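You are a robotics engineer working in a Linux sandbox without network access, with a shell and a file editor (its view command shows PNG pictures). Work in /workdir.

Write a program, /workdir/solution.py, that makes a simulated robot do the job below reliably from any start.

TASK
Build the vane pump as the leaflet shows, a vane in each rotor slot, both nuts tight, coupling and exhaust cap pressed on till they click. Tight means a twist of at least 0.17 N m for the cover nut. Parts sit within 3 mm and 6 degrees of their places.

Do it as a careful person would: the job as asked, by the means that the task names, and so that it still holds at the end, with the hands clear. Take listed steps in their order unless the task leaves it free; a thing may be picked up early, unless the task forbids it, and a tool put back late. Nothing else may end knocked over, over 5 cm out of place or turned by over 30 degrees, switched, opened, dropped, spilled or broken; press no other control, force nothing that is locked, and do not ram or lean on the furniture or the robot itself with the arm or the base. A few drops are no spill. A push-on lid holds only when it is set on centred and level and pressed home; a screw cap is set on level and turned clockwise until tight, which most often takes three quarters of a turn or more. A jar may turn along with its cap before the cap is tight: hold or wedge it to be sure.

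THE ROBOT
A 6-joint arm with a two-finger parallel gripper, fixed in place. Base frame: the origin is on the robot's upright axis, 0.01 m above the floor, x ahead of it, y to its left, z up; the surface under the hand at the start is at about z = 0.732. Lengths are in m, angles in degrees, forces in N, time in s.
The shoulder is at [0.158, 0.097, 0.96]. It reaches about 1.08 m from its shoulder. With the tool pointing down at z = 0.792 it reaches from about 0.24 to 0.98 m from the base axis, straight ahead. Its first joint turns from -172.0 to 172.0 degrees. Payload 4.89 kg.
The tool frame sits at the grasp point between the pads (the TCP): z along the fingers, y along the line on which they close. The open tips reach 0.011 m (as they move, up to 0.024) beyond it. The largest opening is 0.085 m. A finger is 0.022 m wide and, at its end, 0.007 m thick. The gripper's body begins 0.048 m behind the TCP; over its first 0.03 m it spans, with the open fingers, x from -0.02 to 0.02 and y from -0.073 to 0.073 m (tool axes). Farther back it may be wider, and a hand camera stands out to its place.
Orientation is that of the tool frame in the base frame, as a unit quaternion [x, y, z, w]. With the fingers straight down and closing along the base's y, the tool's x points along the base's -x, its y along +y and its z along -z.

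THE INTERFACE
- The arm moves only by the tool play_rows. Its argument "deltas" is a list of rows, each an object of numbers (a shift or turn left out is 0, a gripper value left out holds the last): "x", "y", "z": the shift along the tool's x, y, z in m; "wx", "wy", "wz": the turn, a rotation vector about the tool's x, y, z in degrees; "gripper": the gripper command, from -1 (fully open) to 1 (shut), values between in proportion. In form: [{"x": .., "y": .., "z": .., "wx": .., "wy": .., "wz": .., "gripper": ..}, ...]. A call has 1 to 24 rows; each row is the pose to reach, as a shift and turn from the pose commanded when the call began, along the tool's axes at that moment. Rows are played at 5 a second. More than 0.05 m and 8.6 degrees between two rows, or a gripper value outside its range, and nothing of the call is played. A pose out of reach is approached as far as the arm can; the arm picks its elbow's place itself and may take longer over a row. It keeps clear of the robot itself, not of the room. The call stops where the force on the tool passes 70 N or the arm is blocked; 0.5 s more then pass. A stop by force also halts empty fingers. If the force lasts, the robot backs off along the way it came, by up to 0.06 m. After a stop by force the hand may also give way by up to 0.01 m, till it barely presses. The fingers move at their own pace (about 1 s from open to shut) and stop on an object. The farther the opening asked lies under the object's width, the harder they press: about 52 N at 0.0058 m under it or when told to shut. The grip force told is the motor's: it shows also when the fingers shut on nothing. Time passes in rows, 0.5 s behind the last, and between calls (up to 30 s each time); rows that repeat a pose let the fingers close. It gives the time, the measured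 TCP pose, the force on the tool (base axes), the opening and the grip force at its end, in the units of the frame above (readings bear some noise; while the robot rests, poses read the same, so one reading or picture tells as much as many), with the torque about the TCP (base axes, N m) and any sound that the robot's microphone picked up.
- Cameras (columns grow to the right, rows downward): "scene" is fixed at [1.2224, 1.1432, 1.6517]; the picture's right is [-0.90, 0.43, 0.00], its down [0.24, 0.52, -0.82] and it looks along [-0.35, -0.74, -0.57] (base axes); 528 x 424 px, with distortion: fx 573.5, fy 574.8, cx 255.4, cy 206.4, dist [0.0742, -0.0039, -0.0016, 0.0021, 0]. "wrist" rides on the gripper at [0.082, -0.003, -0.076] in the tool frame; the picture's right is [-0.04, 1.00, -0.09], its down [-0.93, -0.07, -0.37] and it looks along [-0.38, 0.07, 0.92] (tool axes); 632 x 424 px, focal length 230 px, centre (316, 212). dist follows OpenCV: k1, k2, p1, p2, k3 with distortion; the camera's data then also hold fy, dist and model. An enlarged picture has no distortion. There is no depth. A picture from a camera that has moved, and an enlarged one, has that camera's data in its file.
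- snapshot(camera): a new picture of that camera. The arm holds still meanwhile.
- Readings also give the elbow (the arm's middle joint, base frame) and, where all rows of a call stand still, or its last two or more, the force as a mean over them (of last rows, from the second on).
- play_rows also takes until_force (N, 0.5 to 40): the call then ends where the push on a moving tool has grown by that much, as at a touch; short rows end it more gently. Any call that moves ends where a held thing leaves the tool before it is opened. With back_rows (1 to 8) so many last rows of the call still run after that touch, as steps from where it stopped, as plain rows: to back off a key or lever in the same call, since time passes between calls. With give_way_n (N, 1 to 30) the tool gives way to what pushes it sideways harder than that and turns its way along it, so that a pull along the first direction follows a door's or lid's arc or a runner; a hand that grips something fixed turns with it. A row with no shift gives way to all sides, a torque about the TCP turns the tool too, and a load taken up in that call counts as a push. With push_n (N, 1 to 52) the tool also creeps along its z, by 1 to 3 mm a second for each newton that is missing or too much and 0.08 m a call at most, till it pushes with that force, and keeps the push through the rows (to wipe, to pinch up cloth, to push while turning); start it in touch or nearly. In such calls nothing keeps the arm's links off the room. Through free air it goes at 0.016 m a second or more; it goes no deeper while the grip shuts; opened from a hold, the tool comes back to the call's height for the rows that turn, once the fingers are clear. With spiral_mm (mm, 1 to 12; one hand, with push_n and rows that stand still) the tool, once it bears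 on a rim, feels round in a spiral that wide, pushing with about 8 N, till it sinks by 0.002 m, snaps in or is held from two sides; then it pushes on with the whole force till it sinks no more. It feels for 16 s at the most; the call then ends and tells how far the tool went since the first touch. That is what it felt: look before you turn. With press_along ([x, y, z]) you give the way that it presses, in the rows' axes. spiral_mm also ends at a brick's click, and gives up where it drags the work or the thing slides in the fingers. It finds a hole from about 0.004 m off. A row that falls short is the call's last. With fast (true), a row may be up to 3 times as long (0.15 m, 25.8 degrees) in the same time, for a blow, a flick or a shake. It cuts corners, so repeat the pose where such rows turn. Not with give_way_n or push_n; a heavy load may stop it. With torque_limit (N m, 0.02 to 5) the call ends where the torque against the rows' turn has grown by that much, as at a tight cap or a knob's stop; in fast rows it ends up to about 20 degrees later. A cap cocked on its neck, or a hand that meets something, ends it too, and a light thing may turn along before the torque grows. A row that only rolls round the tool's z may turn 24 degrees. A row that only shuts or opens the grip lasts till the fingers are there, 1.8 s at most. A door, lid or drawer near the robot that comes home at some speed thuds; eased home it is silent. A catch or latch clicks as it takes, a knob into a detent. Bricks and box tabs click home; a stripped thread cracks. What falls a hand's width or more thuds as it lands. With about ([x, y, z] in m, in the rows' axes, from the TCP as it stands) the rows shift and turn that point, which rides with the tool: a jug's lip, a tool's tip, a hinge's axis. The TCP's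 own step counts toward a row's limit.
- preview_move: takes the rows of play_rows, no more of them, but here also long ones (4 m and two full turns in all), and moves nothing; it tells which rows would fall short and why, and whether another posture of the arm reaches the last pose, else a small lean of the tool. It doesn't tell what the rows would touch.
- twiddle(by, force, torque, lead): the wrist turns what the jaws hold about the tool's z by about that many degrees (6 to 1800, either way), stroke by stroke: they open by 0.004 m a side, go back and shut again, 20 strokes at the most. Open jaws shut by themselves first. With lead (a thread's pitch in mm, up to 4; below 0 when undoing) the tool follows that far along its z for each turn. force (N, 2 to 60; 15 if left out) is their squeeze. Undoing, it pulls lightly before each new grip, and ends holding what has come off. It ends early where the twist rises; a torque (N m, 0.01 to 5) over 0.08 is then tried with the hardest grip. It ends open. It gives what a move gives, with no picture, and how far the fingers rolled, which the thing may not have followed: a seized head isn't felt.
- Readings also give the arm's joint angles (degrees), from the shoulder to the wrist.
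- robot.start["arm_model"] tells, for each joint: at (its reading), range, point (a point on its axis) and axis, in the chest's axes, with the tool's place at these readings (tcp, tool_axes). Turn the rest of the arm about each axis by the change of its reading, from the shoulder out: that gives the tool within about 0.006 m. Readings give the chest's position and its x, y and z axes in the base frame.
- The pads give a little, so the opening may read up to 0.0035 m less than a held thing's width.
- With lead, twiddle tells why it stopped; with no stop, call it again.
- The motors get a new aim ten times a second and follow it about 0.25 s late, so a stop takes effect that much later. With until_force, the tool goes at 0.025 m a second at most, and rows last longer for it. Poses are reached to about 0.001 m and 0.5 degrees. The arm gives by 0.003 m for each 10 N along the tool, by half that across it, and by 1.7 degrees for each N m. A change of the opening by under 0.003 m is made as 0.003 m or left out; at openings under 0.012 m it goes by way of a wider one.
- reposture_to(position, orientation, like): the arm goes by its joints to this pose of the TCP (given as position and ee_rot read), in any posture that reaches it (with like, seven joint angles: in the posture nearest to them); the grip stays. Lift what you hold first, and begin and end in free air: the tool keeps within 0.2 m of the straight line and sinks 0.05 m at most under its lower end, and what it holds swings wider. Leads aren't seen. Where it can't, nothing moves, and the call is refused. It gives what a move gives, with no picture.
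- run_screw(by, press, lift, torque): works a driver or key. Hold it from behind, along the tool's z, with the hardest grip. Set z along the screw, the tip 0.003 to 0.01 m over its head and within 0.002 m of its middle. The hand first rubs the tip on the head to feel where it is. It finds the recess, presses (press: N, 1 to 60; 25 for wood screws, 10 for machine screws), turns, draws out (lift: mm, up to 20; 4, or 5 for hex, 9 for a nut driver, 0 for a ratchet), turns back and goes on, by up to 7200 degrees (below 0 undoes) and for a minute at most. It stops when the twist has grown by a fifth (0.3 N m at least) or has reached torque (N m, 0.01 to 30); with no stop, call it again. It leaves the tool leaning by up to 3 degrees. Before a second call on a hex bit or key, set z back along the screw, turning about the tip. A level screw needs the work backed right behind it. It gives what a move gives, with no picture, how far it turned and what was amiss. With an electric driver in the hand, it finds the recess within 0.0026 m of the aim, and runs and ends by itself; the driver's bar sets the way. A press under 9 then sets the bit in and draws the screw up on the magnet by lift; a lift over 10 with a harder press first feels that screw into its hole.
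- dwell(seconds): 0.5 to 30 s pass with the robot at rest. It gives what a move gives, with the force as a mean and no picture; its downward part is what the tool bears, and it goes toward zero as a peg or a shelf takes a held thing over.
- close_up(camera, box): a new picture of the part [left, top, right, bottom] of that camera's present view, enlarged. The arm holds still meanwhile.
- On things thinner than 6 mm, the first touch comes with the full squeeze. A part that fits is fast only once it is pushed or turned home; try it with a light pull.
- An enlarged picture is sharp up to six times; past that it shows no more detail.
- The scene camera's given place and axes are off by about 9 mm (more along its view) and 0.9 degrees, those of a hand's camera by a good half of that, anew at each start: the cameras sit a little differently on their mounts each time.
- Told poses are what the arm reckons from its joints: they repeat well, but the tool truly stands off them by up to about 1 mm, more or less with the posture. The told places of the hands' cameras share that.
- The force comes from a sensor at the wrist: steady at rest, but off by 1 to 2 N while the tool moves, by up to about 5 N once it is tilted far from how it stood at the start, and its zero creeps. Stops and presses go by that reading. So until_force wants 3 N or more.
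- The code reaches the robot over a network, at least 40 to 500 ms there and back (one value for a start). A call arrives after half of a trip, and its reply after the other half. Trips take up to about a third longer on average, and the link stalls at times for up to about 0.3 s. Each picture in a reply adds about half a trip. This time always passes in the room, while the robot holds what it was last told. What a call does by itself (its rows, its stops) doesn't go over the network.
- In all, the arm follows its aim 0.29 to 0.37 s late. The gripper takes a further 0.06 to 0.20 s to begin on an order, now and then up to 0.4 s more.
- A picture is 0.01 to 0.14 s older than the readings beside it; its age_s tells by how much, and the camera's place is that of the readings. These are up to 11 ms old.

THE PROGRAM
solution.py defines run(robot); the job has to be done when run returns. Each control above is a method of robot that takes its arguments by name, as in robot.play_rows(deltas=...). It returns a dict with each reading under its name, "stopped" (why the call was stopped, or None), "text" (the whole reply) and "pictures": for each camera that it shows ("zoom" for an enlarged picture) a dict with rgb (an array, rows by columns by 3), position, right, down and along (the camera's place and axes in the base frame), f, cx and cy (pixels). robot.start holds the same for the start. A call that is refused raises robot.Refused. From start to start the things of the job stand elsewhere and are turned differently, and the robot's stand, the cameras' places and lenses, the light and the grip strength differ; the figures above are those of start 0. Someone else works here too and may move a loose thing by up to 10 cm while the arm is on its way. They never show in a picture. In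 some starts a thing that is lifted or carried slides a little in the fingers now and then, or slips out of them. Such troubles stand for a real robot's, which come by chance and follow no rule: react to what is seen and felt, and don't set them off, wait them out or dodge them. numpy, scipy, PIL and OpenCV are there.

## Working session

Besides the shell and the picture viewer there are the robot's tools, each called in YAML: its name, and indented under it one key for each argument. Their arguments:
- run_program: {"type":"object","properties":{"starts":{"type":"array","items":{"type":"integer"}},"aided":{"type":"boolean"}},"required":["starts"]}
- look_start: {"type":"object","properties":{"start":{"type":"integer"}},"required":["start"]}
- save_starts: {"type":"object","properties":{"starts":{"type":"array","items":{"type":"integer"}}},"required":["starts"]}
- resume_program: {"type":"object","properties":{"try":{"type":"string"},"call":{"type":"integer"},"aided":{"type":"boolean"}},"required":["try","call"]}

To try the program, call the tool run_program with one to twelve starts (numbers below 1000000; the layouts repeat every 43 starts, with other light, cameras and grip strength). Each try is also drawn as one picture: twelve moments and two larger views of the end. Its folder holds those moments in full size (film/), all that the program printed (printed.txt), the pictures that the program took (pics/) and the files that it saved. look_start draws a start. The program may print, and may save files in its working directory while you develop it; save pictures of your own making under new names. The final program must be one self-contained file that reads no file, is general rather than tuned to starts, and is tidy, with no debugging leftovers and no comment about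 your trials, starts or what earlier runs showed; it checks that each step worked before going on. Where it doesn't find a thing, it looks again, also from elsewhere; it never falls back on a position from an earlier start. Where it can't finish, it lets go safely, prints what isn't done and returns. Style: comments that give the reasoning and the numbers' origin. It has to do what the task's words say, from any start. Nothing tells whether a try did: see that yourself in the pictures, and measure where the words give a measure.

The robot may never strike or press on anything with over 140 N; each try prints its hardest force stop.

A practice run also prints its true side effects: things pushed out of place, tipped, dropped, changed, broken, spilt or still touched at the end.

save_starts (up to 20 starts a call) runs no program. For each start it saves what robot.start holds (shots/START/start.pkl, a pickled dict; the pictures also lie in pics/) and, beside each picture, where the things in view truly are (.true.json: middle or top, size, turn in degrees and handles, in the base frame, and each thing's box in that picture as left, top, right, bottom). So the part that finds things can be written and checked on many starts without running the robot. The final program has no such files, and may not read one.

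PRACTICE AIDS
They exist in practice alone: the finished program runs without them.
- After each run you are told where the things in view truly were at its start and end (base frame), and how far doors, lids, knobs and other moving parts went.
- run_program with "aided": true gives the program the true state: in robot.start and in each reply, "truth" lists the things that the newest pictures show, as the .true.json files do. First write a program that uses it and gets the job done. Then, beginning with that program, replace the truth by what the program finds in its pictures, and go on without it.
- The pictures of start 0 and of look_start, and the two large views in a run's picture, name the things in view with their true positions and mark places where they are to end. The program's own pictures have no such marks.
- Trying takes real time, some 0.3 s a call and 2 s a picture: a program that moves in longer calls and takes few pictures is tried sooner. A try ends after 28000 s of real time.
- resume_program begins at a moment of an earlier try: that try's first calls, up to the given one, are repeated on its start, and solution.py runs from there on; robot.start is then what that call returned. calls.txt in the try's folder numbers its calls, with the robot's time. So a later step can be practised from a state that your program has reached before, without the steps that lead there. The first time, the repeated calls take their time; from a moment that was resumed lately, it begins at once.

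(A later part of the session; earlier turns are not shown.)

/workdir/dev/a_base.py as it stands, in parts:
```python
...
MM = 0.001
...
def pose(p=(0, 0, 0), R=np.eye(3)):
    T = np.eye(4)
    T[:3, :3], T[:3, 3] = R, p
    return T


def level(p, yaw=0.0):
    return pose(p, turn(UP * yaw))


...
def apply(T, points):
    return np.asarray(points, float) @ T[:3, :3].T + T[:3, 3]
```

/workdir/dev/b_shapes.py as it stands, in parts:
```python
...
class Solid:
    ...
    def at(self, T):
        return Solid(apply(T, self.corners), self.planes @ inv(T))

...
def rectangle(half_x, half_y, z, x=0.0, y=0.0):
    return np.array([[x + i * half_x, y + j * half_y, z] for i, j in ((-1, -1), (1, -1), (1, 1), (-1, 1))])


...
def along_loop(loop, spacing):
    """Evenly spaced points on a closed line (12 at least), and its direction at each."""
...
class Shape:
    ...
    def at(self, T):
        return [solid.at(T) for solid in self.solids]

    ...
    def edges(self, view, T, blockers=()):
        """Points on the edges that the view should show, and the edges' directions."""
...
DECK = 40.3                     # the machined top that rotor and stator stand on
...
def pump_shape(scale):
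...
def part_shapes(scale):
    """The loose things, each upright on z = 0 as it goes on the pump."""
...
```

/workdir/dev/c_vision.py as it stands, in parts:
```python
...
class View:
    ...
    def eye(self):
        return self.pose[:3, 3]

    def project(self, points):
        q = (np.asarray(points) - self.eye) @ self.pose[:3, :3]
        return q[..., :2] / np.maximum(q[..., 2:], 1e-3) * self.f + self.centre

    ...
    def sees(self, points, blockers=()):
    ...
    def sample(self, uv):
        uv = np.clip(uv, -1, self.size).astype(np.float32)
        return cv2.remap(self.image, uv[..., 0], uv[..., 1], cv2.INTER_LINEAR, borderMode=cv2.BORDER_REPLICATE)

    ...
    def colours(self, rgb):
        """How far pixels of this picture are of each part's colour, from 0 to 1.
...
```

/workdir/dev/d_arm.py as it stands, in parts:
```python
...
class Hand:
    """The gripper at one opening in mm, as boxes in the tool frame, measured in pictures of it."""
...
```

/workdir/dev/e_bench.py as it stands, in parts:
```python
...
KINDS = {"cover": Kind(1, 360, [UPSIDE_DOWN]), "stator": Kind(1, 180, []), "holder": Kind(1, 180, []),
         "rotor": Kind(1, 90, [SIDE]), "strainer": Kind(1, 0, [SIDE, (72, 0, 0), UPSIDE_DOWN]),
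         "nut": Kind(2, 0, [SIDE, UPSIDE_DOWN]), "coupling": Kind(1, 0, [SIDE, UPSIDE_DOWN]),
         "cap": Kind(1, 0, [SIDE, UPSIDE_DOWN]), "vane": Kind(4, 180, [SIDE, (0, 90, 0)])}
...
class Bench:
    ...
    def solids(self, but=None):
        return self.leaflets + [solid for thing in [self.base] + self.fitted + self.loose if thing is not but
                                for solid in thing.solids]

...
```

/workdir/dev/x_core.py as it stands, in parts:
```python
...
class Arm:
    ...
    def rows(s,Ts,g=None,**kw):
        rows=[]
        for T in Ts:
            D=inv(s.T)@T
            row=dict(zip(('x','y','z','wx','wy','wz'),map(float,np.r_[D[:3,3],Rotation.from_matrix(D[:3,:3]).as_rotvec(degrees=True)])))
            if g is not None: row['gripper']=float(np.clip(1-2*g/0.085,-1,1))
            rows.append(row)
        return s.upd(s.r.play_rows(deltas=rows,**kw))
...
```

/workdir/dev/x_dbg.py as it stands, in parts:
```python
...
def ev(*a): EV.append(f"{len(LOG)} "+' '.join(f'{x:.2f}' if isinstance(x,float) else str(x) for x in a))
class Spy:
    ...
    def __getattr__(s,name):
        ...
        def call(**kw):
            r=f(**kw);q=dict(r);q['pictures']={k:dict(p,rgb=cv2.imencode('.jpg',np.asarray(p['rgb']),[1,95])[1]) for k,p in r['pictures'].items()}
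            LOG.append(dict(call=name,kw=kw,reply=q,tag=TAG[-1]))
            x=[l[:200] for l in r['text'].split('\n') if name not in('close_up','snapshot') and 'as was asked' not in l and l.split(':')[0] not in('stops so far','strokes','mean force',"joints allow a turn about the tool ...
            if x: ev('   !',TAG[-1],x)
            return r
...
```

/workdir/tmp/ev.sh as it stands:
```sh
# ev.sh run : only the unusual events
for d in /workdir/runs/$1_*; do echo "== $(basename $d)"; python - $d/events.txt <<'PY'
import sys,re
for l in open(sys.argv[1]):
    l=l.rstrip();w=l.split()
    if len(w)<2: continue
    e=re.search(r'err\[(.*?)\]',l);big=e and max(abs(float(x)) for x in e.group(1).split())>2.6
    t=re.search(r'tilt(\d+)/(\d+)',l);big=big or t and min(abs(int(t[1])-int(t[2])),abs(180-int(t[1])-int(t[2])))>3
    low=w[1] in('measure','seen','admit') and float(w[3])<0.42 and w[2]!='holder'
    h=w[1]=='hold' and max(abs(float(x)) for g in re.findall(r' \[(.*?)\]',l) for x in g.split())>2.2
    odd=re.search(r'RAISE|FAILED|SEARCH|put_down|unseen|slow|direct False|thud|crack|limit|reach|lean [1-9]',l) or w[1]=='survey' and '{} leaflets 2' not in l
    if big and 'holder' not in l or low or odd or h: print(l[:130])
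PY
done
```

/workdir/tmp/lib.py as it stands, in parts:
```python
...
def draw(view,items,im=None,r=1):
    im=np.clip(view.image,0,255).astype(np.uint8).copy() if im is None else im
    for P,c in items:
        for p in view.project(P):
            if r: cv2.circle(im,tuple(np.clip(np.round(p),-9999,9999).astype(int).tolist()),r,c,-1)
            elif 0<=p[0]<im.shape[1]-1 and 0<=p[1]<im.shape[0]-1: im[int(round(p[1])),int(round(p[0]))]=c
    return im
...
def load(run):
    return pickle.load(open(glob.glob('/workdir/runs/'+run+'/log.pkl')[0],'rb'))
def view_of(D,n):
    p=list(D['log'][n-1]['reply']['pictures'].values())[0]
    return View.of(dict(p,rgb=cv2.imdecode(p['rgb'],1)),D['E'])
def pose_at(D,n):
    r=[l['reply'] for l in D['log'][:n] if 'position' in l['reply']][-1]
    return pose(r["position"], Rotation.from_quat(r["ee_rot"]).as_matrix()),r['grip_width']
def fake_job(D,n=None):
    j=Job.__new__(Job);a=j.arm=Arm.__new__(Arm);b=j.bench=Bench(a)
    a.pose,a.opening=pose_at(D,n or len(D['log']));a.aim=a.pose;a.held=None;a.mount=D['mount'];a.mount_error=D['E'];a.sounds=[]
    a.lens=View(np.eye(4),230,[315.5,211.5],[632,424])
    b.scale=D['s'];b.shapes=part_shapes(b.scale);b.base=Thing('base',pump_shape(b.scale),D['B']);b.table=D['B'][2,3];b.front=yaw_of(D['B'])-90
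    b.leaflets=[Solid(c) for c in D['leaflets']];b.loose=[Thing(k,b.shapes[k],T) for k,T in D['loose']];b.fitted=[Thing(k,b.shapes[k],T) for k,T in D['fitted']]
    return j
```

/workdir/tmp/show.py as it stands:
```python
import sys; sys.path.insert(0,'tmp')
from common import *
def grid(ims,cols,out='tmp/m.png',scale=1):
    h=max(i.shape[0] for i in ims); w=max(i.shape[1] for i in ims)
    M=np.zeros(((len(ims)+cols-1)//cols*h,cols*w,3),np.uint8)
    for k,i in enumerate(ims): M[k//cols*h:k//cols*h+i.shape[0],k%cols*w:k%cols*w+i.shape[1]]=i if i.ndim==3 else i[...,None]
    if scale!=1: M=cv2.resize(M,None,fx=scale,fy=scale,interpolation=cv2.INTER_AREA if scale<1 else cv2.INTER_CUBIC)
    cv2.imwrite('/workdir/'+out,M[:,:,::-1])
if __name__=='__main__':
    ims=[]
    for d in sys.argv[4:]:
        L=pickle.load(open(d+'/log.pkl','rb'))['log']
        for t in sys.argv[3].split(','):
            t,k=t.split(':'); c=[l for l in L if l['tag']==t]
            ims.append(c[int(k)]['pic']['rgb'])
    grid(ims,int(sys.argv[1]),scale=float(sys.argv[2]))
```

run_program:
  starts: [12,18,20,30,23,14,8,4]
  aided: true

```text
start 12: the program ran to its end; ended at 422 s after 242 calls; force stops 0; side effects: the hand isn't clear of pump cover; picture: runs/021_start12/film.png
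truly, at the start (base frame, m): slotted rotor middle [0.717, 0.054, 0.746], turned -91.0 degrees; iron stator middle [0.912, 0.195, 0.746], turned -142.0 degrees; pump cover middle [1.07, 0.296, 0.741], turned -170.0 degrees; pump vane middle [0.717, -0.041, 0.753], turned -164.0 degrees; pump vane middle [0.685, -0.046, 0.753], turned 37.0 degrees; pump vane middle [0.659, -0.065, 0.753], turned 20.0 degrees; pump vane middle [0.635, -0.061, 0.753], turned 20.0 degrees; inlet strainer middle [0.696, -0.213, 0.744], turned 3.0 degrees; cover nut middle [0.687, -0.147, 0.742], turned -106.0 degrees; cover nut middle [0.975, 0.012, 0.742], turned 84.0 degrees; drive coupling middle [0.673, 0.073, 0.744], turned 153.0 degrees; exhaust cap middle [0.851, -0.1, 0.743], turned -119.0 degrees; vane holder middle [0.682, -0.043, 0.741], turned -160.0 degrees
truly, at the end (base frame, m): slotted rotor middle [0.841, 0.062, 0.785], turned -91.0 degrees; iron stator middle [0.839, 0.065, 0.785], turned -136.0 degrees; pump cover middle [0.484, -0.086, 0.741], turned -169.0 degrees; inlet strainer middle [0.696, -0.213, 0.744], turned 3.0 degrees; cover nut middle [0.687, -0.147, 0.742], turned -106.0 degrees; cover nut middle [0.975, 0.012, 0.742], turned 84.0 degrees; drive coupling middle [0.673, 0.073, 0.744], turned 153.0 degrees; exhaust cap middle [0.851, -0.1, 0.743], turned -119.0 degrees; vane holder middle [0.682, -0.043, 0.741], turned -160.0 degrees
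Stopped: the arm fell short of a pose.
The hand may not be clear: the arm fell short of a pose.
Not fitted: cover, nut, nut, coupling, cap, strainer.
real 346 cpu 24

start 18: the program ran to its end; ended at 977 s after 417 calls; force stops 0; side effects: none; picture: runs/021_start18/film.png
truly, at the start (base frame, m): slotted rotor middle [0.678, -0.202, 0.759], turned -82.0 degrees; iron stator middle [0.616, -0.128, 0.759], turned -166.0 degrees; pump cover middle [1.004, 0.261, 0.754], turned -56.0 degrees; pump vane middle [0.925, 0.168, 0.767], turned 159.0 degrees; pump vane middle [0.952, 0.155, 0.767], turned 158.0 degrees; pump vane middle [0.985, 0.127, 0.767], turned 154.0 degrees; pump vane middle [1.019, 0.119, 0.767], turned -28.0 degrees; inlet strainer middle [0.775, -0.126, 0.757], turned -46.0 degrees; cover nut middle [0.844, 0.251, 0.755], turned -119.0 degrees; cover nut middle [0.647, -0.248, 0.755], turned 158.0 degrees; drive coupling middle [0.642, -0.033, 0.757], turned 22.0 degrees; exhaust cap middle [0.803, 0.126, 0.756], turned 22.0 degrees
truly, at the end (base frame, m): iron stator middle [0.83, 0.013, 0.801], turned -137.0 degrees; pump cover middle [0.83, 0.013, 0.824], turned -136.0 degrees; inlet strainer middle [0.898, -0.01, 0.808], turned -3.0 degrees; cover nut middle [0.8, -0.015, 0.834], turned -56.0 degrees; cover nut middle [0.86, 0.041, 0.834], turned -69.0 degrees; drive coupling middle [0.832, 0.01, 0.845], turned 21.0 degrees; exhaust cap middle [0.849, -0.057, 0.809], turned 22.0 degrees; vane holder middle [0.96, 0.154, 0.754], turned -33.0 degrees
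A nut is tight, at 0.30 N m.
A nut is tight, at 0.30 N m.
The coupling clicked home.
The cap clicked home.
The pump is built.
real 769 cpu 31

start 20: the program ran to its end; ended at 940 s after 397 calls; force stops 0; side effects: none; picture: runs/021_start20/film.png
truly, at the start (base frame, m): slotted rotor middle [0.214, 0.667, 0.747], turned 142.0 degrees; iron stator middle [0.353, 0.366, 0.747], turned 108.0 degrees; pump cover middle [0.361, 0.948, 0.741], turned -177.0 degrees; pump vane middle [0.359, 0.822, 0.755], turned 179.0 degrees; pump vane middle [0.395, 0.825, 0.755], turned 164.0 degrees; pump vane middle [0.418, 0.815, 0.755], turned 174.0 degrees; pump vane middle [0.435, 0.808, 0.755], turned -178.0 degrees; inlet strainer middle [0.477, 0.234, 0.744], turned 46.0 degrees; cover nut middle [0.214, 0.596, 0.743], turned -148.0 degrees; cover nut middle [0.445, 0.451, 0.743], turned 131.0 degrees; drive coupling middle [0.289, 0.716, 0.745], turned 114.0 degrees; exhaust cap middle [0.314, 0.191, 0.743], turned -70.0 degrees; leaflet middle [0.656, 0.343, 0.856], turned 92.0 degrees
truly, at the end (base frame, m): iron stator middle [0.366, 0.571, 0.789], turned 92.0 degrees; pump cover middle [0.366, 0.572, 0.811], turned -88.0 degrees; inlet strainer middle [0.428, 0.607, 0.796], turned 3.0 degrees; cover nut middle [0.367, 0.531, 0.821], turned -120.0 degrees; cover nut middle [0.364, 0.612, 0.821], turned -180.0 degrees; drive coupling middle [0.369, 0.572, 0.832], turned 100.0 degrees; exhaust cap middle [0.43, 0.54, 0.797], turned -24.0 degrees
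the stator slipped out of the fingers; looking for it
A nut is tight, at 0.37 N m.
A nut is tight, at 0.38 N m.
The coupling clicked home.
The cap clicked home.
The pump is built.
real 743 cpu 32

start 30: the program ran to its end; ended at 1021 s after 445 calls; force stops 0; side effects: none; picture: runs/021_start30/film.png
truly, at the start (base frame, m): slotted rotor middle [0.824, 0.255, 0.761], turned 28.0 degrees; iron stator middle [1.049, 0.403, 0.761], turned -172.0 degrees; pump cover middle [0.917, 0.253, 0.756], turned 115.0 degrees; pump vane middle [0.784, -0.118, 0.769], turned 71.0 degrees; pump vane middle [0.754, -0.17, 0.769], turned 86.0 degrees; pump vane middle [0.765, -0.199, 0.769], turned 76.0 degrees; pump vane middle [0.754, -0.226, 0.769], turned 85.0 degrees; inlet strainer middle [0.733, -0.063, 0.759], turned -3.0 degrees; cover nut middle [0.818, 0.153, 0.757], turned 87.0 degrees; cover nut middle [1.031, 0.193, 0.757], turned 36.0 degrees; drive coupling middle [0.729, 0.151, 0.759], turned -97.0 degrees; exhaust cap middle [0.649, 0.012, 0.758], turned -151.0 degrees
truly, at the end (base frame, m): iron stator middle [0.897, 0.089, 0.801], turned -134.0 degrees; pump cover middle [0.897, 0.09, 0.823], turned -135.0 degrees; inlet strainer middle [0.963, 0.07, 0.808], turned 88.0 degrees; cover nut middle [0.924, 0.118, 0.833], turned 136.0 degrees; cover nut middle [0.869, 0.062, 0.833], turned 115.0 degrees; drive coupling middle [0.899, 0.088, 0.843], turned -94.0 degrees; exhaust cap middle [0.917, 0.024, 0.809], turned -152.0 degrees
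A nut is tight, at 0.35 N m.
A nut is tight, at 0.39 N m.
The coupling clicked home.
The cap clicked home.
The pump is built.
real 835 cpu 34

start 23: the program ran to its end; ended at 1030 s after 482 calls; force stops 0; side effects: none; picture: runs/021_start23/film.png
truly, at the start (base frame, m): slotted rotor middle [0.789, -0.084, 0.765], turned -122.0 degrees; iron stator middle [1.049, 0.19, 0.766], turned 149.0 degrees; pump cover middle [0.992, 0.389, 0.76], turned -146.0 degrees; pump vane middle [0.787, 0.086, 0.773], turned 67.0 degrees; pump vane middle [0.765, 0.054, 0.773], turned 62.0 degrees; pump vane middle [0.747, 0.015, 0.773], turned 52.0 degrees; pump vane middle [0.74, -0.007, 0.773], turned 69.0 degrees; inlet strainer middle [1.024, 0.281, 0.763], turned 157.0 degrees; cover nut middle [0.611, -0.074, 0.762], turned 26.0 degrees; cover nut middle [0.651, 0.068, 0.762], turned -114.0 degrees; drive coupling middle [0.708, -0.117, 0.764], turned 130.0 degrees; exhaust cap middle [0.849, 0.014, 0.762], turned -5.0 degrees
truly, at the end (base frame, m): iron stator middle [0.893, 0.145, 0.806], turned -132.0 degrees; pump cover middle [0.893, 0.145, 0.828], turned -132.0 degrees; inlet strainer middle [0.962, 0.128, 0.813], turned 131.0 degrees; cover nut middle [0.919, 0.175, 0.838], turned -13.0 degrees; cover nut middle [0.867, 0.115, 0.838], turned -156.0 degrees; drive coupling middle [0.896, 0.143, 0.849], turned 161.0 degrees; exhaust cap middle [0.917, 0.079, 0.814], turned 13.0 degrees; vane holder middle [0.76, 0.055, 0.76], turned -114.0 degrees
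the stator is not where it was seen; looking for it
the vane is not where it was seen; looking for it
A nut is tight, at 0.32 N m.
A nut is tight, at 0.36 N m.
The coupling clicked home.
The cap clicked home.
The pump is built.
real 822 cpu 35

start 14: the program ran to its end; ended at 499 s after 435 calls; force stops 0; side effects: none; picture: runs/021_start14/film.png
truly, at the start (base frame, m): slotted rotor middle [0.553, -0.125, 0.745], turned 135.0 degrees; iron stator middle [0.896, 0.093, 0.745], turned -109.0 degrees; pump cover middle [1.083, 0.238, 0.74], turned 113.0 degrees; pump vane middle [0.733, -0.196, 0.753], turned 19.0 degrees; pump vane middle [0.712, -0.206, 0.753], turned 23.0 degrees; pump vane middle [0.689, -0.208, 0.753], turned 35.0 degrees; pump vane middle [0.637, -0.232, 0.753], turned 35.0 degrees; inlet strainer middle [0.549, -0.252, 0.743], turned 131.0 degrees; cover nut middle [0.63, -0.288, 0.742], turned -36.0 degrees; cover nut middle [0.617, -0.18, 0.742], turned -151.0 degrees; drive coupling middle [0.735, -0.12, 0.743], turned -153.0 degrees; exhaust cap middle [0.963, 0.179, 0.742], turned -28.0 degrees; vane holder middle [0.697, -0.214, 0.74], turned -153.0 degrees; leaflet middle [0.792, -0.377, 0.874], turned 39.0 degrees
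truly, at the end (base frame, m): slotted rotor middle [0.806, -0.012, 0.784], turned 174.0 degrees; iron stator middle [0.896, 0.093, 0.745], turned -109.0 degrees; pump cover middle [1.083, 0.238, 0.74], turned 113.0 degrees; pump vane middle [0.733, -0.196, 0.753], turned 19.0 degrees; pump vane middle [0.712, -0.206, 0.753], turned 23.0 degrees; pump vane middle [0.689, -0.208, 0.753], turned 35.0 degrees; pump vane middle [0.637, -0.232, 0.753], turned 35.0 degrees; inlet strainer middle [0.549, -0.252, 0.743], turned 131.0 degrees; cover nut middle [0.63, -0.288, 0.742], turned -36.0 degrees; cover nut middle [0.617, -0.18, 0.742], turned -151.0 degrees; drive coupling middle [0.735, -0.12, 0.743], turned -153.0 degrees; exhaust cap middle [0.963, 0.179, 0.742], turned -28.0 degrees
the rotor is not where it was seen; looking for it
the rotor is not where it was seen; looking for it
the rotor is not where it was seen; looking for it
the rotor is not where it was seen; looking for it
the rotor is not where it was seen; looking for it
the rotor is not where it was seen; looking for it
the rotor is not where it was seen; looking for it
the rotor is not where it was seen; looking for it
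the rotor is not where it was seen; looking for it
Stopped: the rotor could not be fitted.
Not fitted: rotor, stator, vane, vane, vane, vane, cover, nut, nut, coupling, cap, strainer.
real 514 cpu 143

start 8: the program ran to its end; ended at 999 s after 444 calls; force stops 0; side effects: none; picture: runs/021_start8/film.png
truly, at the start (base frame, m): slotted rotor middle [0.615, -0.038, 0.746], turned -143.0 degrees; iron stator middle [1.073, 0.283, 0.746], turned 152.0 degrees; pump cover middle [0.996, 0.406, 0.74], turned 87.0 degrees; pump vane middle [0.763, -0.148, 0.753], turned 34.0 degrees; pump vane middle [0.74, -0.154, 0.753], turned 18.0 degrees; pump vane middle [0.72, -0.171, 0.753], turned 11.0 degrees; pump vane middle [0.664, -0.175, 0.753], turned -158.0 degrees; inlet strainer middle [0.823, -0.092, 0.743], turned -179.0 degrees; cover nut middle [0.93, 0.041, 0.742], turned -161.0 degrees; cover nut middle [0.563, -0.043, 0.742], turned 3.0 degrees; drive coupling middle [0.89, 0.197, 0.744], turned 28.0 degrees; exhaust cap middle [0.692, 0.145, 0.742], turned 17.0 degrees
truly, at the end (base frame, m): iron stator middle [0.834, 0.101, 0.786], turned -134.0 degrees; pump cover middle [0.834, 0.101, 0.808], turned -134.0 degrees; inlet strainer middle [0.901, 0.082, 0.793], turned -163.0 degrees; cover nut middle [0.807, 0.072, 0.818], turned 72.0 degrees; cover nut middle [0.861, 0.129, 0.818], turned -136.0 degrees; drive coupling middle [0.837, 0.099, 0.829], turned -1.0 degrees; exhaust cap middle [0.856, 0.035, 0.794], turned 3.0 degrees
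A nut is tight, at 0.30 N m.
A nut is tight, at 0.38 N m.
The coupling clicked home.
The cap clicked home.
The pump is built.
real 780 cpu 34

start 4: the program ran to its end; ended at 1125 s after 481 calls; force stops 0; side effects: none; picture: runs/021_start4/film.png
truly, at the start (base frame, m): slotted rotor middle [0.636, 0.125, 0.748], turned -160.0 degrees; iron stator middle [0.846, 0.294, 0.748], turned -90.0 degrees; pump cover middle [1.002, 0.399, 0.743], turned -48.0 degrees; pump vane middle [0.699, -0.063, 0.756], turned 55.0 degrees; pump vane middle [0.665, -0.08, 0.756], turned 48.0 degrees; pump vane middle [0.65, -0.116, 0.756], turned 50.0 degrees; pump vane middle [0.631, -0.136, 0.756], turned 35.0 degrees; inlet strainer middle [0.88, 0.231, 0.746], turned 59.0 degrees; cover nut middle [0.66, 0.042, 0.744], turned -9.0 degrees; cover nut middle [0.563, -0.093, 0.744], turned 128.0 degrees; drive coupling middle [0.587, -0.032, 0.746], turned -80.0 degrees; exhaust cap middle [0.944, 0.185, 0.745], turned -78.0 degrees
truly, at the end (base frame, m): iron stator middle [0.842, 0.134, 0.789], turned -128.0 degrees; pump cover middle [0.842, 0.134, 0.812], turned -128.0 degrees; inlet strainer middle [0.911, 0.122, 0.797], turned 22.0 degrees; cover nut middle [0.817, 0.103, 0.822], turned 67.0 degrees; cover nut middle [0.867, 0.166, 0.822], turned -134.0 degrees; drive coupling middle [0.845, 0.132, 0.833], turned -59.0 degrees; exhaust cap middle [0.87, 0.07, 0.798], turned -147.0 degrees
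the rotor is not where it was seen; looking for it
A nut is tight, at 0.38 N m.
the nut slipped out of the fingers; looking for it
A nut is tight, at 0.35 N m.
The coupling clicked home.
The cap clicked home.
The pump is built.
real 878 cpu 37
```

```bash
cd /workdir
sh tmp/ev.sh 021 | awk '/^==/{n=0} n++<22' | cut -c1-120
```

```text
== 021_start12
178   LOWER FAILED [ 0.5  0.7 25.5] 16.00 17.50 sight 0.84 [-0.3  0.5]
208   LOWER FAILED [-0.2 -0.3 25.5] 16.00 17.50 sight 0.83 [-0.2 -0.1]
233 picked cover cost 10.23 lean 42 direct False w 24.10 H [10.6  3.2 25.4]
241    ! put_down ["out of reach, approached as far as the arm can: row 2 (row 2: the arm would meet the robot's body; s
241 RAISE put_down the arm fell short of a pose
242    !  ["out of reach, approached as far as the arm can: row 1 (row 1: the arm would meet the robot's body; short by 
== 021_start14
48   admit vane 0.91 [219.  65.  13.] err[-1.1 -5.9 -7.8] yaw-1 tilt0/0
49   admit vane 0.61 [199.  78.  13.] err[-0.3 -6.  -7.8] yaw-3 tilt0/0
50   admit vane 0.91 [276.  51.  13.] err[-2.2 -6.7 -7.8] yaw-1 tilt0/0
51   admit vane 0.83 [177.  84.  13.] err[-0.5 -6.3 -7.8] yaw-2 tilt0/0
120   admit rotor 0.51 [258.  66.  26.] err[-147.8 -227.2  -25.8] yaw33 tilt90/0
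123 SEARCH rotor True
125 RAISE measure the rotor is not where it was seen
158   admit rotor 0.49 [249.  68.  26.] err[-140.1 -223.2  -25.8] yaw33 tilt90/0
161 SEARCH rotor True
163 RAISE measure the rotor is not where it was seen
197   admit rotor 0.47 [249.  67.  26.] err[-140.3 -223.2  -25.8] yaw33 tilt90/0
200 SEARCH rotor True
202 RAISE measure the rotor is not where it was seen
236   admit rotor 0.49 [249.  68.  26.] err[-140.2 -223.3  -25.8] yaw33 tilt90/0
239 SEARCH rotor True
241 RAISE measure the rotor is not where it was seen
276   admit rotor 0.52 [250.  67.  26.] err[-140.3 -223.3  -25.8] yaw33 tilt90/0
280 SEARCH rotor True
282 RAISE measure the rotor is not where it was seen
315   admit rotor 0.46 [253.  67.  26.] err[-143.5 -225.1  -25.8] yaw33 tilt90/0
318 SEARCH rotor True
== 021_start18
43   admit vane 0.41 [-186.  -43.   22.] err[ 0.8 -1.1  0.1] yaw-10 tilt0/0
46   admit vane 0.64 [-212.   32.   14.] err[ 3.4 -2.1 -7.9] yaw26 tilt0/0
98   LOWER FAILED [ 0.2  0.4 27.6] -2.00 1.50 sight 0.83 [-0.1 -0.1]
134 measure vane 0.33 [-0.   0.1 -0. ] err[ 0.8 -0.9  0.1] yaw-12 tilt0/0
162 picked vane cost 2.53 lean 10 direct True w 4.00 H [-3.6 -0.1 25.2]
178 measure vane 0.29 [5.4 1.7 0. ] err[ 8.8 -0.4 -7.9] yaw26 tilt0/0
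186 picked vane cost 5.57 lean 20 direct False w 12.30 H [ 1.3 -0.  26.5]
187   hold [0. 0. 0.] [0. 0. 0.] err[ 8.9 -0.7 -7.9] yaw27 tilt0/0
191 put_down [  40. -160.    3.]
194 SEARCH vane True
226 picked cover cost 4.32 lean 20 direct True w 24.80 H [12.2 -0.9 24.3]
369   LOWER FAILED [ 0.4  0.5 10. ] -2.00 3.20 sight 0.80 [-0.1 -0.1]
== 021_start20
83 RAISE travel the stator slipped out of the fingers
86 SEARCH stator True
155   LOWER FAILED [-0.8 -0.6 27.2] 15.50 17.00 sight 0.90 [-0.4  0.7]
215 picked cover cost 4.52 lean 20 direct True w 24.90 H [ 6.   0.8 26.8]
353   LOWER FAILED [ 0.2  0.2 10.1] -2.00 3.20 sight 0.76 [-0.1 -0.1]
== 021_start23
47   admit vane 0.59 [217. -35.  14.] err[-1.3 -2.7 -8.5] yaw-32 tilt0/0
88 picked stator cost 6.47 lean 28 direct False w 55.90 H [ 2.  -0.  20.7]
96 put_down [  20. -160.    3.]
99 SEARCH stator True
101 RAISE measure the stator is not where it was seen
104 SEARCH stator True
125   LOWER FAILED [ 0.3  0.9 25. ] -2.00 1.50 sight 0.73 [ 0.  -0.1]
163 measure vane 0.31 [-0.2 -1.5  0. ] err[-0.5 -1.9 -0.8] yaw-13 tilt0/0
207 RAISE measure the vane is not where it was seen
212   admit vane 0.44 [215. -34.  14.] err[ 1.  -1.  -8.5] yaw0 tilt0/0
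212 SEARCH vane True
214 measure vane 0.51 [ 3.4 -1.3  0. ] err[ 4.5 -2.3 -8.5] yaw-0 tilt0/0
225   hold [0. 0. 0.] [0. 0. 0.] err[ 5.1  0.2 -8.6] yaw-0 tilt0/0
232   LOWER FAILED [ 0.7  0.3 19. ] 9.00 10.50 sight 0.84 [-0.3  0.2]
236   hold [0. 0. 0.] [0. 0. 0.] err[ 4.6 -0.3 -9.3] yaw-0 tilt0/0
245   LOWER FAILED [ 2.4 -0.4 18.5] 9.00 10.50 sight 0.84 [-0.4  0.3]
249   hold [0. 0. 0.] [0. 0. 0.] err[ 4.9 -0.3 -9.2] yaw0 tilt0/1
270 picked cover cost 7.68 lean 28 direct False w 55.90 H [ 6.3  0.  15.2]
276 put_down [  20. -160.    3.]
279 SEARCH cover True
363   THREAD FAILED [0.5 0.6 5. ] sight 0.79 [ 0.2 -0.1]
== 021_start30
46   admit vane 0.44 [232.  46.  13.] err[-1.8 -4.8 -7.9] yaw-16 tilt0/0
47   admit vane 0.62 [304.  89.  13.] err[-2.3 -5.9 -7.9] yaw-4 tilt0/0
48   admit vane 0.76 [290.  60.  13.] err[-2.4 -4.7 -7.9] yaw1 tilt0/0
58   admit vane 0.67 [326. 101.  13.] err[ 1.6 -3.2 -7.9] yaw-0 tilt0/0
89 picked stator cost 8.31 lean 48 direct False w 54.80 H [-4.4  0.1 18.3]
95 put_down [ 380. -140.    3.]
98 SEARCH stator True
186 measure vane 0.65 [2.5 3.5 0. ] err[ 4.1  0.3 -7.9] yaw-0 tilt0/0
197   hold [0. 0. 0.] [0. 0. 0.] err[ 4.5  0.1 -8.3] yaw-1 tilt0/0
201   LOWER FAILED [ 0.  -0.  18.7] 8.00 9.50 sight 0.92 [0.2 0.1]
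205   hold [0. 0. 0.] [0. 0. 0.] err[ 4.  -0.3 -7.8] yaw-1 tilt0/0
287 picked nut cost 6.11 lean 20 direct False w 23.20 H [ 4.6  0.  23.2]
295 put_down [340. -40.   3.]
298 SEARCH nut True
392   LOWER FAILED [-0.9 -0.3 10.2] -2.00 3.20 sight 0.88 [ 0.4 -0.3]
== 021_start4
47   admit coupling 0.40 [ 285. -120.   12.] err[3.  1.6 0.6] yaw-0 tilt0/0
65 RAISE measure the rotor is not where it was seen
71 SEARCH rotor True
175 measure vane 0.61 [ 2.4 -3.6 -7.8] err[ 2.9 -3.4 -7.5] yaw-0 tilt0/0
185   hold [0. 0. 0.] [0. 0. 0.] err[-0.6  5.  -8. ] yaw0 tilt0/0
192   LOWER FAILED [-0.3  0.1 19.6] 8.50 10.00 sight 0.85 [-0.   0.8]
196   hold [0. 0. 0.] [0. 0. 0.] err[-0.5  5.4 -7.8] yaw0 tilt0/0
210 measure vane 0.33 [-4.3  3.8  0. ] err[-2.4  3.4  0.3] yaw-3 tilt0/0
218   hold [0. 0. 0.] [0. 0. 0.] err[-4.  -0.3 -0.4] yaw-0 tilt0/0
222   LOWER FAILED [-0.3  0.  27.5] 16.00 17.50 sight 0.68 [-0.5  0.4]
226   hold [0. 0. 0.] [0. 0. 0.] err[-3.9 -0.8 -0.4] yaw0 tilt0/0
248 picked cover cost 8.22 lean 35 direct False w 24.50 H [12.9 -0.8 22.6]
254 put_down [ -20. -160.    3.]
257 SEARCH cover True
345   THREAD FAILED [-0.7  0.5  6.6] sight 0.79 [-0.2 -0.2]
346 RAISE insert the nut slipped out of the fingers
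378   LOWER FAILED [0.1 0.4 9.1] -2.00 9.00 sight 0.85 [-0.  0.]
426   LOWER FAILED [-0.2 -0.3 11. ] -2.00 3.20 sight 0.88 [ 0.  -0.3]
== 021_start8
44   admit vane 0.74 [323.  49.  13.] err[-2.5 -6.9 -7.6] yaw-3 tilt0/0
45   admit vane 0.80 [233. 103.  13.] err[ 0.  -6.1 -7.6] yaw-2 tilt0/0
46   admit vane 0.45 [254.  89.  13.] err[-1.2 -6.  -7.6] yaw3 tilt0/0
47   admit vane 0.89 [281.  87.  13.] err[-1.4 -6.7 -7.6] yaw-2 tilt0/0
57   admit vane 0.75 [228. 104.  13.] err[ 4.4 -3.3 -7.6] yaw2 tilt0/0
58   admit vane 0.76 [318.  50.  13.] err[ 1.8 -4.  -7.6] yaw2 tilt0/0
58 survey missing {'holder': 1} leaflets 2 spots 299 [-160. -160.] [420.  80.]
90 picked stator cost 10.05 lean 42 direct False w 55.80 H [ 6.7  0.  24.8]
98 put_down [420. -60.   3.]
106   admit vane 0.59 [278.  79.  21.] err[-5.6  0.5  0.1] yaw15 tilt0/0
106 SEARCH stator True
199 SEARCH vane True
228 picked cover cost 8.02 lean 28 direct False w 25.00 H [ 6.9 -1.6 26.7]
236 put_down [420. -60.   3.]
239 SEARCH cover True
```

```bash
cd /workdir && grep -h "holder" runs/02[01]_*/events.txt | awk '$1<62 && $4>0.2' | cut -c1-90 | head -24; sed -n '/measure rotor/,+6p' runs/021_start14/events.txt | head -7 | cut -c1-120; grep "out of reach" runs/021_start12/events.txt | cut -c1-260; python - <<'EOF'
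import sys; sys.path[:0]=['tmp']
from lib import *
for run,rng in (('021_start23',range(360,365)),('021_start4',range(342,347)),('021_start12',range(239,242))):
    D=load(run)
    for n in rng:
        l=D['log'][n-1];r=l['reply']
        if 'position' in r: print(n,{k:v for k,v in l['kw'].items() if k!='deltas'},round((r['position'][2]-D['B'][2,3])/MM,1),r['contact_force'],r['moment'],r['grip_width'],r['joint angles'] if '12' in run else '',(r['stopped'] or '')[:50])
ims=[]
D=load('021_start14')
ns=[n for n,l in enumerate(D['log'],1) if l['tag']=='seen_on'][:2];print(ns)
for n in ns: v=view_of(D,n);v.colours(v.image);print(v.table,v.image[212,250]);ims.append(draw(v,[]))
for run in ('021_start14','021_start8','021_start30','021_start4'):
    D=load(run);S=part_shapes(D['s']);e=[(float(l.split()[3]),int(l.split()[0])) for l in open(f'runs/{run}/events.txt') if ' holder ' in l and int(l.split()[0])<62]
    v=view_of(D,max(e)[1]);T=[T for k,T in D['loose'] if k=='holder']
    ims.append(draw(v,[(S['holder'].edges(v,t)[0],(255,0,255)) for t in T]))
grid(ims,3,scale=0.8)
EOF
```

```text
39   admit holder 0.48 [187.  16.   8.] err[ 1.2 -2.4  0.1] yaw1 tilt0/0
32   admit holder 0.43 [-204.   18.    8.] err[-1.5  0.9 -1.3] yaw1 tilt0/0
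31   admit holder 0.34 [186. -47.   8.] 
31   admit holder 0.44 [ -66. -120.    8.] err[ 0.4 -1.  -1. ] yaw1 tilt0/0
31   admit holder 0.34 [186. -47.   8.] 
38   reject holder 0.24 [245. 175.   8.] 
55   admit holder 0.42 [211.  69.   8.] err[-0.5  1.5  0.1] yaw-0 tilt0/0
32   admit holder 0.63 [-190.  -40.    8.] err[-2.6  0.3 -0.4] yaw-0 tilt0/0
33   admit holder 0.65 [-244.   20.    8.] err[-0.5 -0.4 -0.1] yaw-0 tilt0/0
36   admit holder 0.56 [154. -64.   8.] err[ 0.1  1.8 -0.9] yaw-1 tilt0/0
31   reject holder 0.29 [ -89. -254.    8.] 
37   reject holder 0.22 [278.  63.   8.] 
52   admit holder 0.34 [271.  64.   8.] err[ 0.7  3.9 -0.2] yaw3 tilt0/0
37   admit holder 0.35 [278. -18.   8.] 
38   reject holder 0.27 [ 142. -251.    8.] 
35   reject holder 0.22 [286. 185.   8.] 
58 survey missing {'holder': 1} leaflets 2 spots 299 [-160. -160.] [420.  80.]
64 measure rotor 0.81 [ 0.6 -0.1 -0. ] err[0.5 0.1 0.3] yaw0 tilt0/0
69 picked rotor cost 0.78 lean 0 direct True w 36.70 H [ 0.3  0.  18.1]
71   hold [-0.2 -0.1  0.3] [-0.   0.3 -0. ] err[ 0.6 -0.6 -0.2] yaw-0 tilt0/0
76   lower [ 0.4 -0.   0.3] -2.00 1.50 sight 0.88 [0. 0.]
86   reject holder 0.00 [-199.  -15.    8.] 
87   reject holder 0.00 [-198. -100.    8.] 
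88   reject rotor 0.12 [158.  62.  21.] 
241    ! put_down ["out of reach, approached as far as the arm can: row 2 (row 2: the arm would meet the robot's body; short by 0.006 m and 0.0 degrees)"]
242    !  ["out of reach, approached as far as the arm can: row 1 (row 1: the arm would meet the robot's body; short by 0.034 m and 0.0 degrees)"]
360 {'until_force': 4} 112.1 [2.0, -1.6, 0.2] [0.16, 0.19, -0.01] 0.0239  stopped in row 5: the force on the tool changed by
361 {'push_n': 8, 'spiral_mm': 2.5} 112.0 [2.5, -0.4, 0.5] [0.11, 0.19, 0.0] 0.0239  stopped in row 4: it sank and bears again, or is h
362 {'push_n': 4} 111.8 [0.1, 2.9, 3.3] [0.02, 0.21, 0.02] 0.0239  
363 {'until_force': 11} 111.9 [2.8, 2.8, -8.9] [0.0, 0.17, -0.02] 0.0239  
364 {} 141.5 [0.8, -1.0, -0.4] [0.13, 0.12, 0.01] 0.0236  
342 {'until_force': 4} 114.7 [-0.3, -0.1, 1.0] [0.05, -0.04, -0.02] 0.024  stopped in row 4: the force on the tool changed by
343 {'push_n': 8, 'spiral_mm': 2.5} 114.3 [-5.7, -3.9, 7.4] [-0.06, 0.11, -0.13] 0.0235  
344 {'push_n': 4} 114.1 [-5.5, -1.9, 4.5] [-0.05, -0.12, 0.02] 0.0235  
345 {'until_force': 11} 114.1 [-2.3, -2.3, -8.7] [-0.04, -0.26, -0.03] 0.0235  
346 {} 142.0 [-0.2, -0.1, 0.7] [0.03, -0.03, 0.01] 0.0  stopped in row 13: the held thing left the tool; t
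239 {'until_force': 4} 33.8 [-0.3, -1.2, 0.7] [0.1, -0.07, 0.12] 0.0241 [-53.1, 41.1, 0.0, 157.0, 220.4, 53.2, -56.2] stopped in row 11: the force on the tool changed b
240 {} 33.8 [-0.4, -0.9, 0.3] [0.08, -0.03, 0.12] 0.0307 [-53.0, 41.1, 0.0, 157.0, 220.4, 53.2, -56.2] 
241 {} 47.5 [-0.3, -1.4, 0.7] [0.15, 0.04, 0.15] 0.0307 [-55.8, 36.6, 0.0, 159.6, 216.6, 52.2, -59.4] 
[81, 83]
[137.92 127.42 104.83] [137.18 126.18 104.18]
[136.13 125.27 103.07] [143.14 131.14 107.14]
```

View /workdir/tmp/m.png

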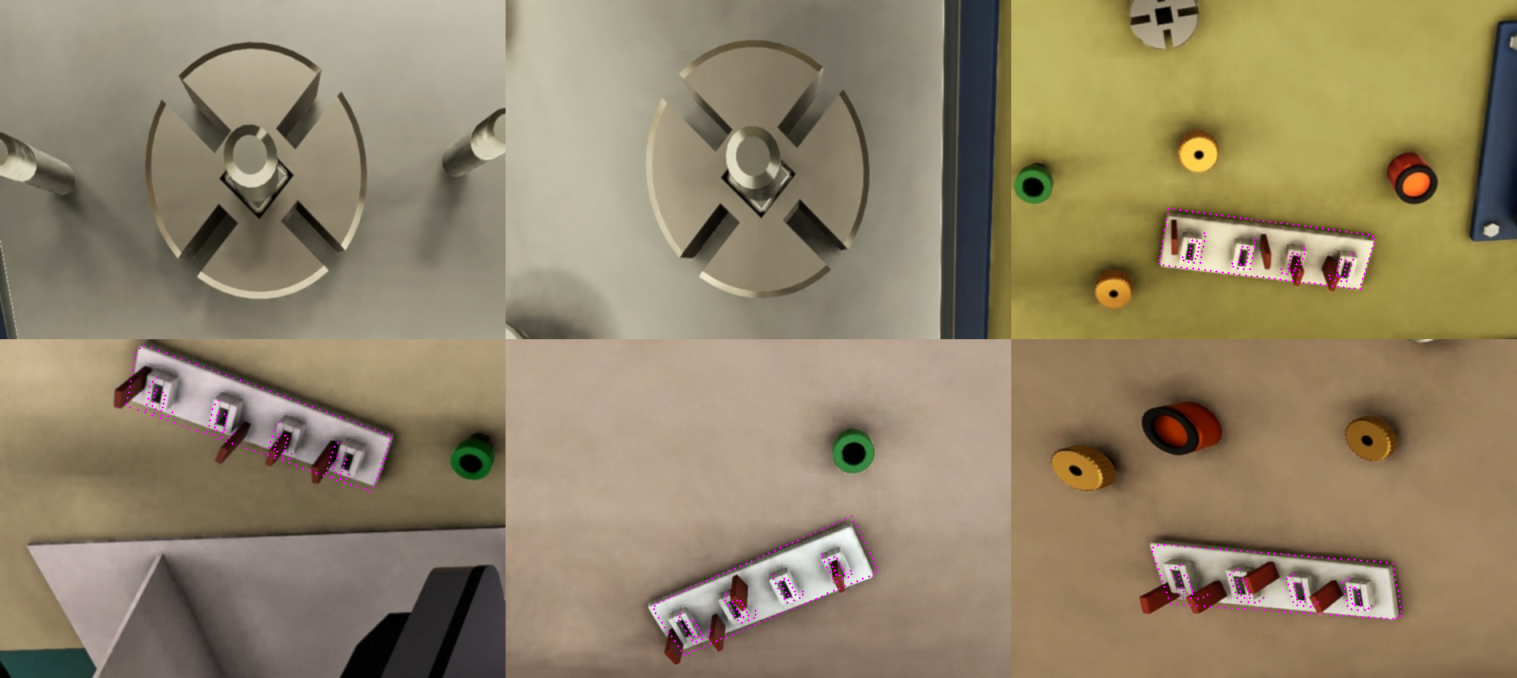

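```bash
cd /workdir && python - <<'EOF'
import sys; sys.path[:0]=['tmp']
from lib import *
for run in ('021_start14','021_start30','021_start4','021_start8','020_start2'):
    D=load(run);rows={};dk=[]
    for n,l in enumerate(D['log'][:330],1):
        if l['call']=='close_up' and n>25:
            j=fake_job(D,n) if not rows else j
            j.arm.pose,j.arm.opening=pose_at(D,n);v=view_of(D,n)
            uv=np.stack(np.meshgrid(np.arange(8,632,16),np.arange(8,424,16)),-1).reshape(-1,2)
            rays=np.c_[(uv-v.centre)/v.f,np.ones(len(uv))]@v.pose[:3,:3].T
            P=v.eye+rays*((j.bench.table-v.eye[2])/np.minimum(rays[:,2:],-.01))
            ok=v.sees(P,j.arm.solids()+j.bench.solids())
            if ok.mean()>0.08:
                c=np.median(v.sample(uv[None,ok])[0],0);rows.setdefault(l['tag'],[]).append([np.log(c[0]/c[1]),np.log(c[2]/c[1]),c[1]/100])
    print(run)
    for k in ('scan','examine','measure','insert','seen_on'):
        if k in rows: r=np.array(rows[k]);print('  ',k,len(r),np.percentile(r,10,axis=0),np.percentile(r,90,axis=0))
EOF
```

```text
021_start14
   scan 47 [ 0.07 -0.67  1.45] [ 0.09 -0.56  1.63]
   examine 171 [ 0.07 -0.76  1.24] [ 0.12 -0.62  1.58]
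   measure 7 [ 0.12 -0.8   1.1 ] [ 0.13 -0.74  1.26]
   insert 1 [ 0.1  -0.69  1.44] [ 0.1  -0.69  1.44]
021_start30
   scan 5 [ 0.08 -0.13  1.27] [ 0.12 -0.06  1.64]
   examine 29 [ 0.12 -0.16  1.21] [ 0.15 -0.13  1.59]
   measure 11 [ 0.1  -0.17  0.94] [ 0.17 -0.08  1.46]
   insert 5 [ 0.12 -0.14  1.19] [ 0.14 -0.12  1.46]
   seen_on 4 [ 0.11 -0.14  1.34] [ 0.12 -0.12  1.53]
021_start4
   scan 5 [ 0.17 -0.3   1.06] [ 0.19 -0.24  1.34]
   examine 34 [ 0.18 -0.31  1.19] [ 0.2  -0.29  1.31]
   measure 11 [ 0.17 -0.32  1.06] [ 0.21 -0.26  1.27]
   insert 4 [ 0.2  -0.31  1.11] [ 0.21 -0.3   1.22]
   seen_on 3 [ 0.21 -0.3   0.75] [ 0.21 -0.2   1.14]
021_start8
   scan 6 [ 0.11 -0.26  1.41] [ 0.12 -0.23  1.56]
   examine 32 [ 0.12 -0.29  1.14] [ 0.13 -0.24  1.58]
   measure 11 [ 0.12 -0.32  0.95] [ 0.13 -0.19  1.55]
   insert 5 [ 0.12 -0.27  1.25] [ 0.13 -0.26  1.45]
   seen_on 5 [ 0.12 -0.26  1.22] [ 0.15 -0.24  1.39]
020_start2
   scan 4 [ 0.09 -0.42  1.49] [ 0.11 -0.35  1.65]
   examine 27 [ 0.09 -0.45  1.39] [ 0.11 -0.37  1.67]
   measure 11 [ 0.11 -0.5   1.01] [ 0.13 -0.38  1.52]
   insert 6 [ 0.11 -0.5   1.13] [ 0.13 -0.45  1.38]
   seen_on 5 [ 0.1  -0.45  1.18] [ 0.13 -0.41  1.56]
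```

```bash
cd /workdir && cat > tmp/t_col2.py <<'EOF'
import sys; sys.path[:0]=['tmp']
from lib import *
NAMES={'slotted rotor':'rotor','iron stator':'stator','pump cover':'cover','pump vane':'vane','inlet strainer':'strainer','cover nut':'nut','drive coupling':'coupling','exhaust cap':'cap','vane holder':'holder'}
def chroma(c): l=np.log(c+6);return np.stack([l[...,0]-l[...,1],l[...,2]-l[...,1]],-1)
out={}
for run in ['019_start11']+[r[5:] for r in sorted(glob.glob('runs/020_*')+glob.glob('runs/021_*')) if r!='runs/021_start12']:
    D=load(run);s=D['s'];S=part_shapes(s);B=D['B'];base=pump_shape(s).at(B);tb=[];dk=[];parts={}
    for n,l in enumerate(D['log'],1):
        if l['call']!='close_up' or l['tag'] not in('find_pump','scan','examine','measure') or n>70 and l['tag']!='measure': continue
        v=view_of(D,n);T,w=pose_at(D,n);bl=[x.at(T) for x in Hand.at(w).solids]+base
        if l['tag']=='find_pump':
            for P,acc in ((along_loop(rectangle(100,92,0),10)[0],tb),(along_loop(rectangle(25,25,DECK,0,-15),5)[0],dk)):
                P=apply(B,P*s*MM);P=P[v.sees(P,bl)]
                if len(P): acc+=list(v.sample(v.project(P)[None])[0])
        else:
            for t in l['reply'].get('truth') or []:
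                k=NAMES.get(t['name'])
                if k and t['tilt']==0 and t['centre'][2]<B[2,3]+.03:
                    sh=S[k];Tt=level(np.array(t['centre'])-sh.middle,t['yaw']+90*(k=='vane'));P=apply(Tt,sh.spots[0][1]);P=P[v.sees(P,bl+sh.at(Tt))]
                    if len(P)>3: parts.setdefault(k,[]).append(np.median(v.sample(v.project(P)[None])[0],0))
    out[run]=(np.median(tb,0),np.median(dk,0),parts)
pickle.dump(out,open('tmp/col.pkl','wb'))
for run,(t,d,p) in out.items(): print(run,t.round(),chroma(t),'deck',chroma(d)-chroma(t),*[f'{k} {np.median(chroma(np.array(p[k])),0)-chroma(t)}' for k in('rotor','stator','holder','nut') if k in p])
for k in KINDS:
    for i,nm in((0,'table'),(1,'deck')):
        a=np.vstack([chroma(np.array(o[2][k]))-chroma(o[i]) for o in out.values() if k in o[2]]);print(k,nm,np.percentile(a,[4,50,96],axis=0).T.ravel(),end=' ')
    print()
EOF
python tmp/t_col2.py
```

```text
019_start11 [139. 133. 109.] [ 0.04 -0.19] deck [-0.09  0.19] rotor [-0.08  0.16] stator [-0.1   0.21] holder [-0.08  0.14] nut [ 0.11 -0.61]
020_start0 [204. 177. 127.] [ 0.14 -0.32] deck [-0.14  0.22] rotor [-0.08  0.1 ] stator [-0.09  0.22] holder [-0.14  0.18] nut [ 0.11 -1.05]
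020_start1 [150. 139.  99.] [ 0.07 -0.32] deck [-0.06  0.29] rotor [-0.05  0.24] stator [-0.06  0.32] holder [-0.06  0.24] nut [ 0.21 -0.74]
020_start12 [168. 158. 113.] [ 0.06 -0.32] deck [-0.13  0.34] rotor [-0.11  0.28] stator [-0.13  0.34] holder [-0.13  0.31] nut [ 0.16 -1.18]
020_start2 [147. 131.  84.] [ 0.11 -0.42] deck [-0.06  0.39] rotor [-0.04  0.34] stator [-0.06  0.39] holder [-0.05  0.35] nut [ 0.2  -0.69]
021_start14 [148. 133.  67.] [ 0.1  -0.65] deck [-0.07  0.54] rotor [-0.02  0.46] stator [-0.04  0.53] holder [-0.04  0.49] nut [ 0.32 -0.39]
021_start18 [157. 143.  93.] [ 0.09 -0.41] deck [-0.09  0.33] rotor [-0.09  0.3 ] stator [-0.09  0.33] holder [-0.08  0.32] nut [ 0.17 -1.11]
021_start20 [150. 148.  99.] [ 0.01 -0.39] deck [-0.05  0.32] rotor [-0.04  0.28] stator [-0.06  0.32] holder [-0.04  0.3 ] nut [ 0.15 -0.52]
021_start23 [152. 142.  93.] [ 0.07 -0.4 ] deck [-0.11  0.4 ] rotor [-0.08  0.37] stator [-0.12  0.42] holder [-0.07  0.34] nut [ 0.26 -0.64]
021_start30 [162. 144. 126.] [ 0.11 -0.13] deck [-0.14  0.16] rotor [-0.13  0.13] stator [-0.16  0.19] holder [-0.12  0.11] nut [ 0.03 -1.22]
021_start4 [132. 108.  80.] [ 0.19 -0.28] deck [-0.17  0.22] rotor [-0.16  0.13] stator [-0.17  0.25] holder [-0.16  0.21] nut [ 0.17 -0.79]
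021_start8 [167. 148. 115.] [ 0.11 -0.24] deck [-0.07  0.29] rotor [-0.06  0.25] stator [-0.09  0.31] holder [-0.04  0.25] nut [ 0.1  -0.53]
cover table [-1.13 -0.8  -0.67  0.76  1.04  1.19] cover deck [-1.06 -0.71 -0.58  0.42  0.7   0.88] 
stator table [-0.17 -0.09 -0.04  0.19  0.33  0.53] stator deck [-0.02 -0.    0.04 -0.02  0.01  0.04] 
holder table [-0.15 -0.08 -0.04  0.11  0.3   0.49] holder deck [-0.    0.01  0.05 -0.06 -0.04 -0.  ] 
rotor table [-0.15 -0.08 -0.02  0.1   0.28  0.45] rotor deck [-0.    0.02  0.07 -0.14 -0.05 -0.01] 
strainer table [-1.6  -0.86 -0.56 -0.8  -0.35 -0.17] strainer deck [-1.51 -0.78 -0.48 -1.08 -0.7  -0.49] 
nut table [ 0.    0.18  0.34 -1.42 -0.7  -0.3 ] nut deck [ 0.13  0.27  0.41 -1.61 -1.01 -0.79] 
coupling table [ 0.37  0.77  1.07 -2.51 -1.01 -0.26] coupling deck [ 0.46  0.87  1.23 -2.79 -1.38 -0.68] 
cap table [ 1.    1.62  2.29 -0.69  0.62  1.24] cap deck [ 1.06  1.73  2.43 -0.98  0.31  0.83] 
vane table [ 0.14  0.52  0.86 -0.47 -0.04  0.17] vane deck [ 0.25  0.62  0.98 -0.86 -0.33 -0.11] 
```

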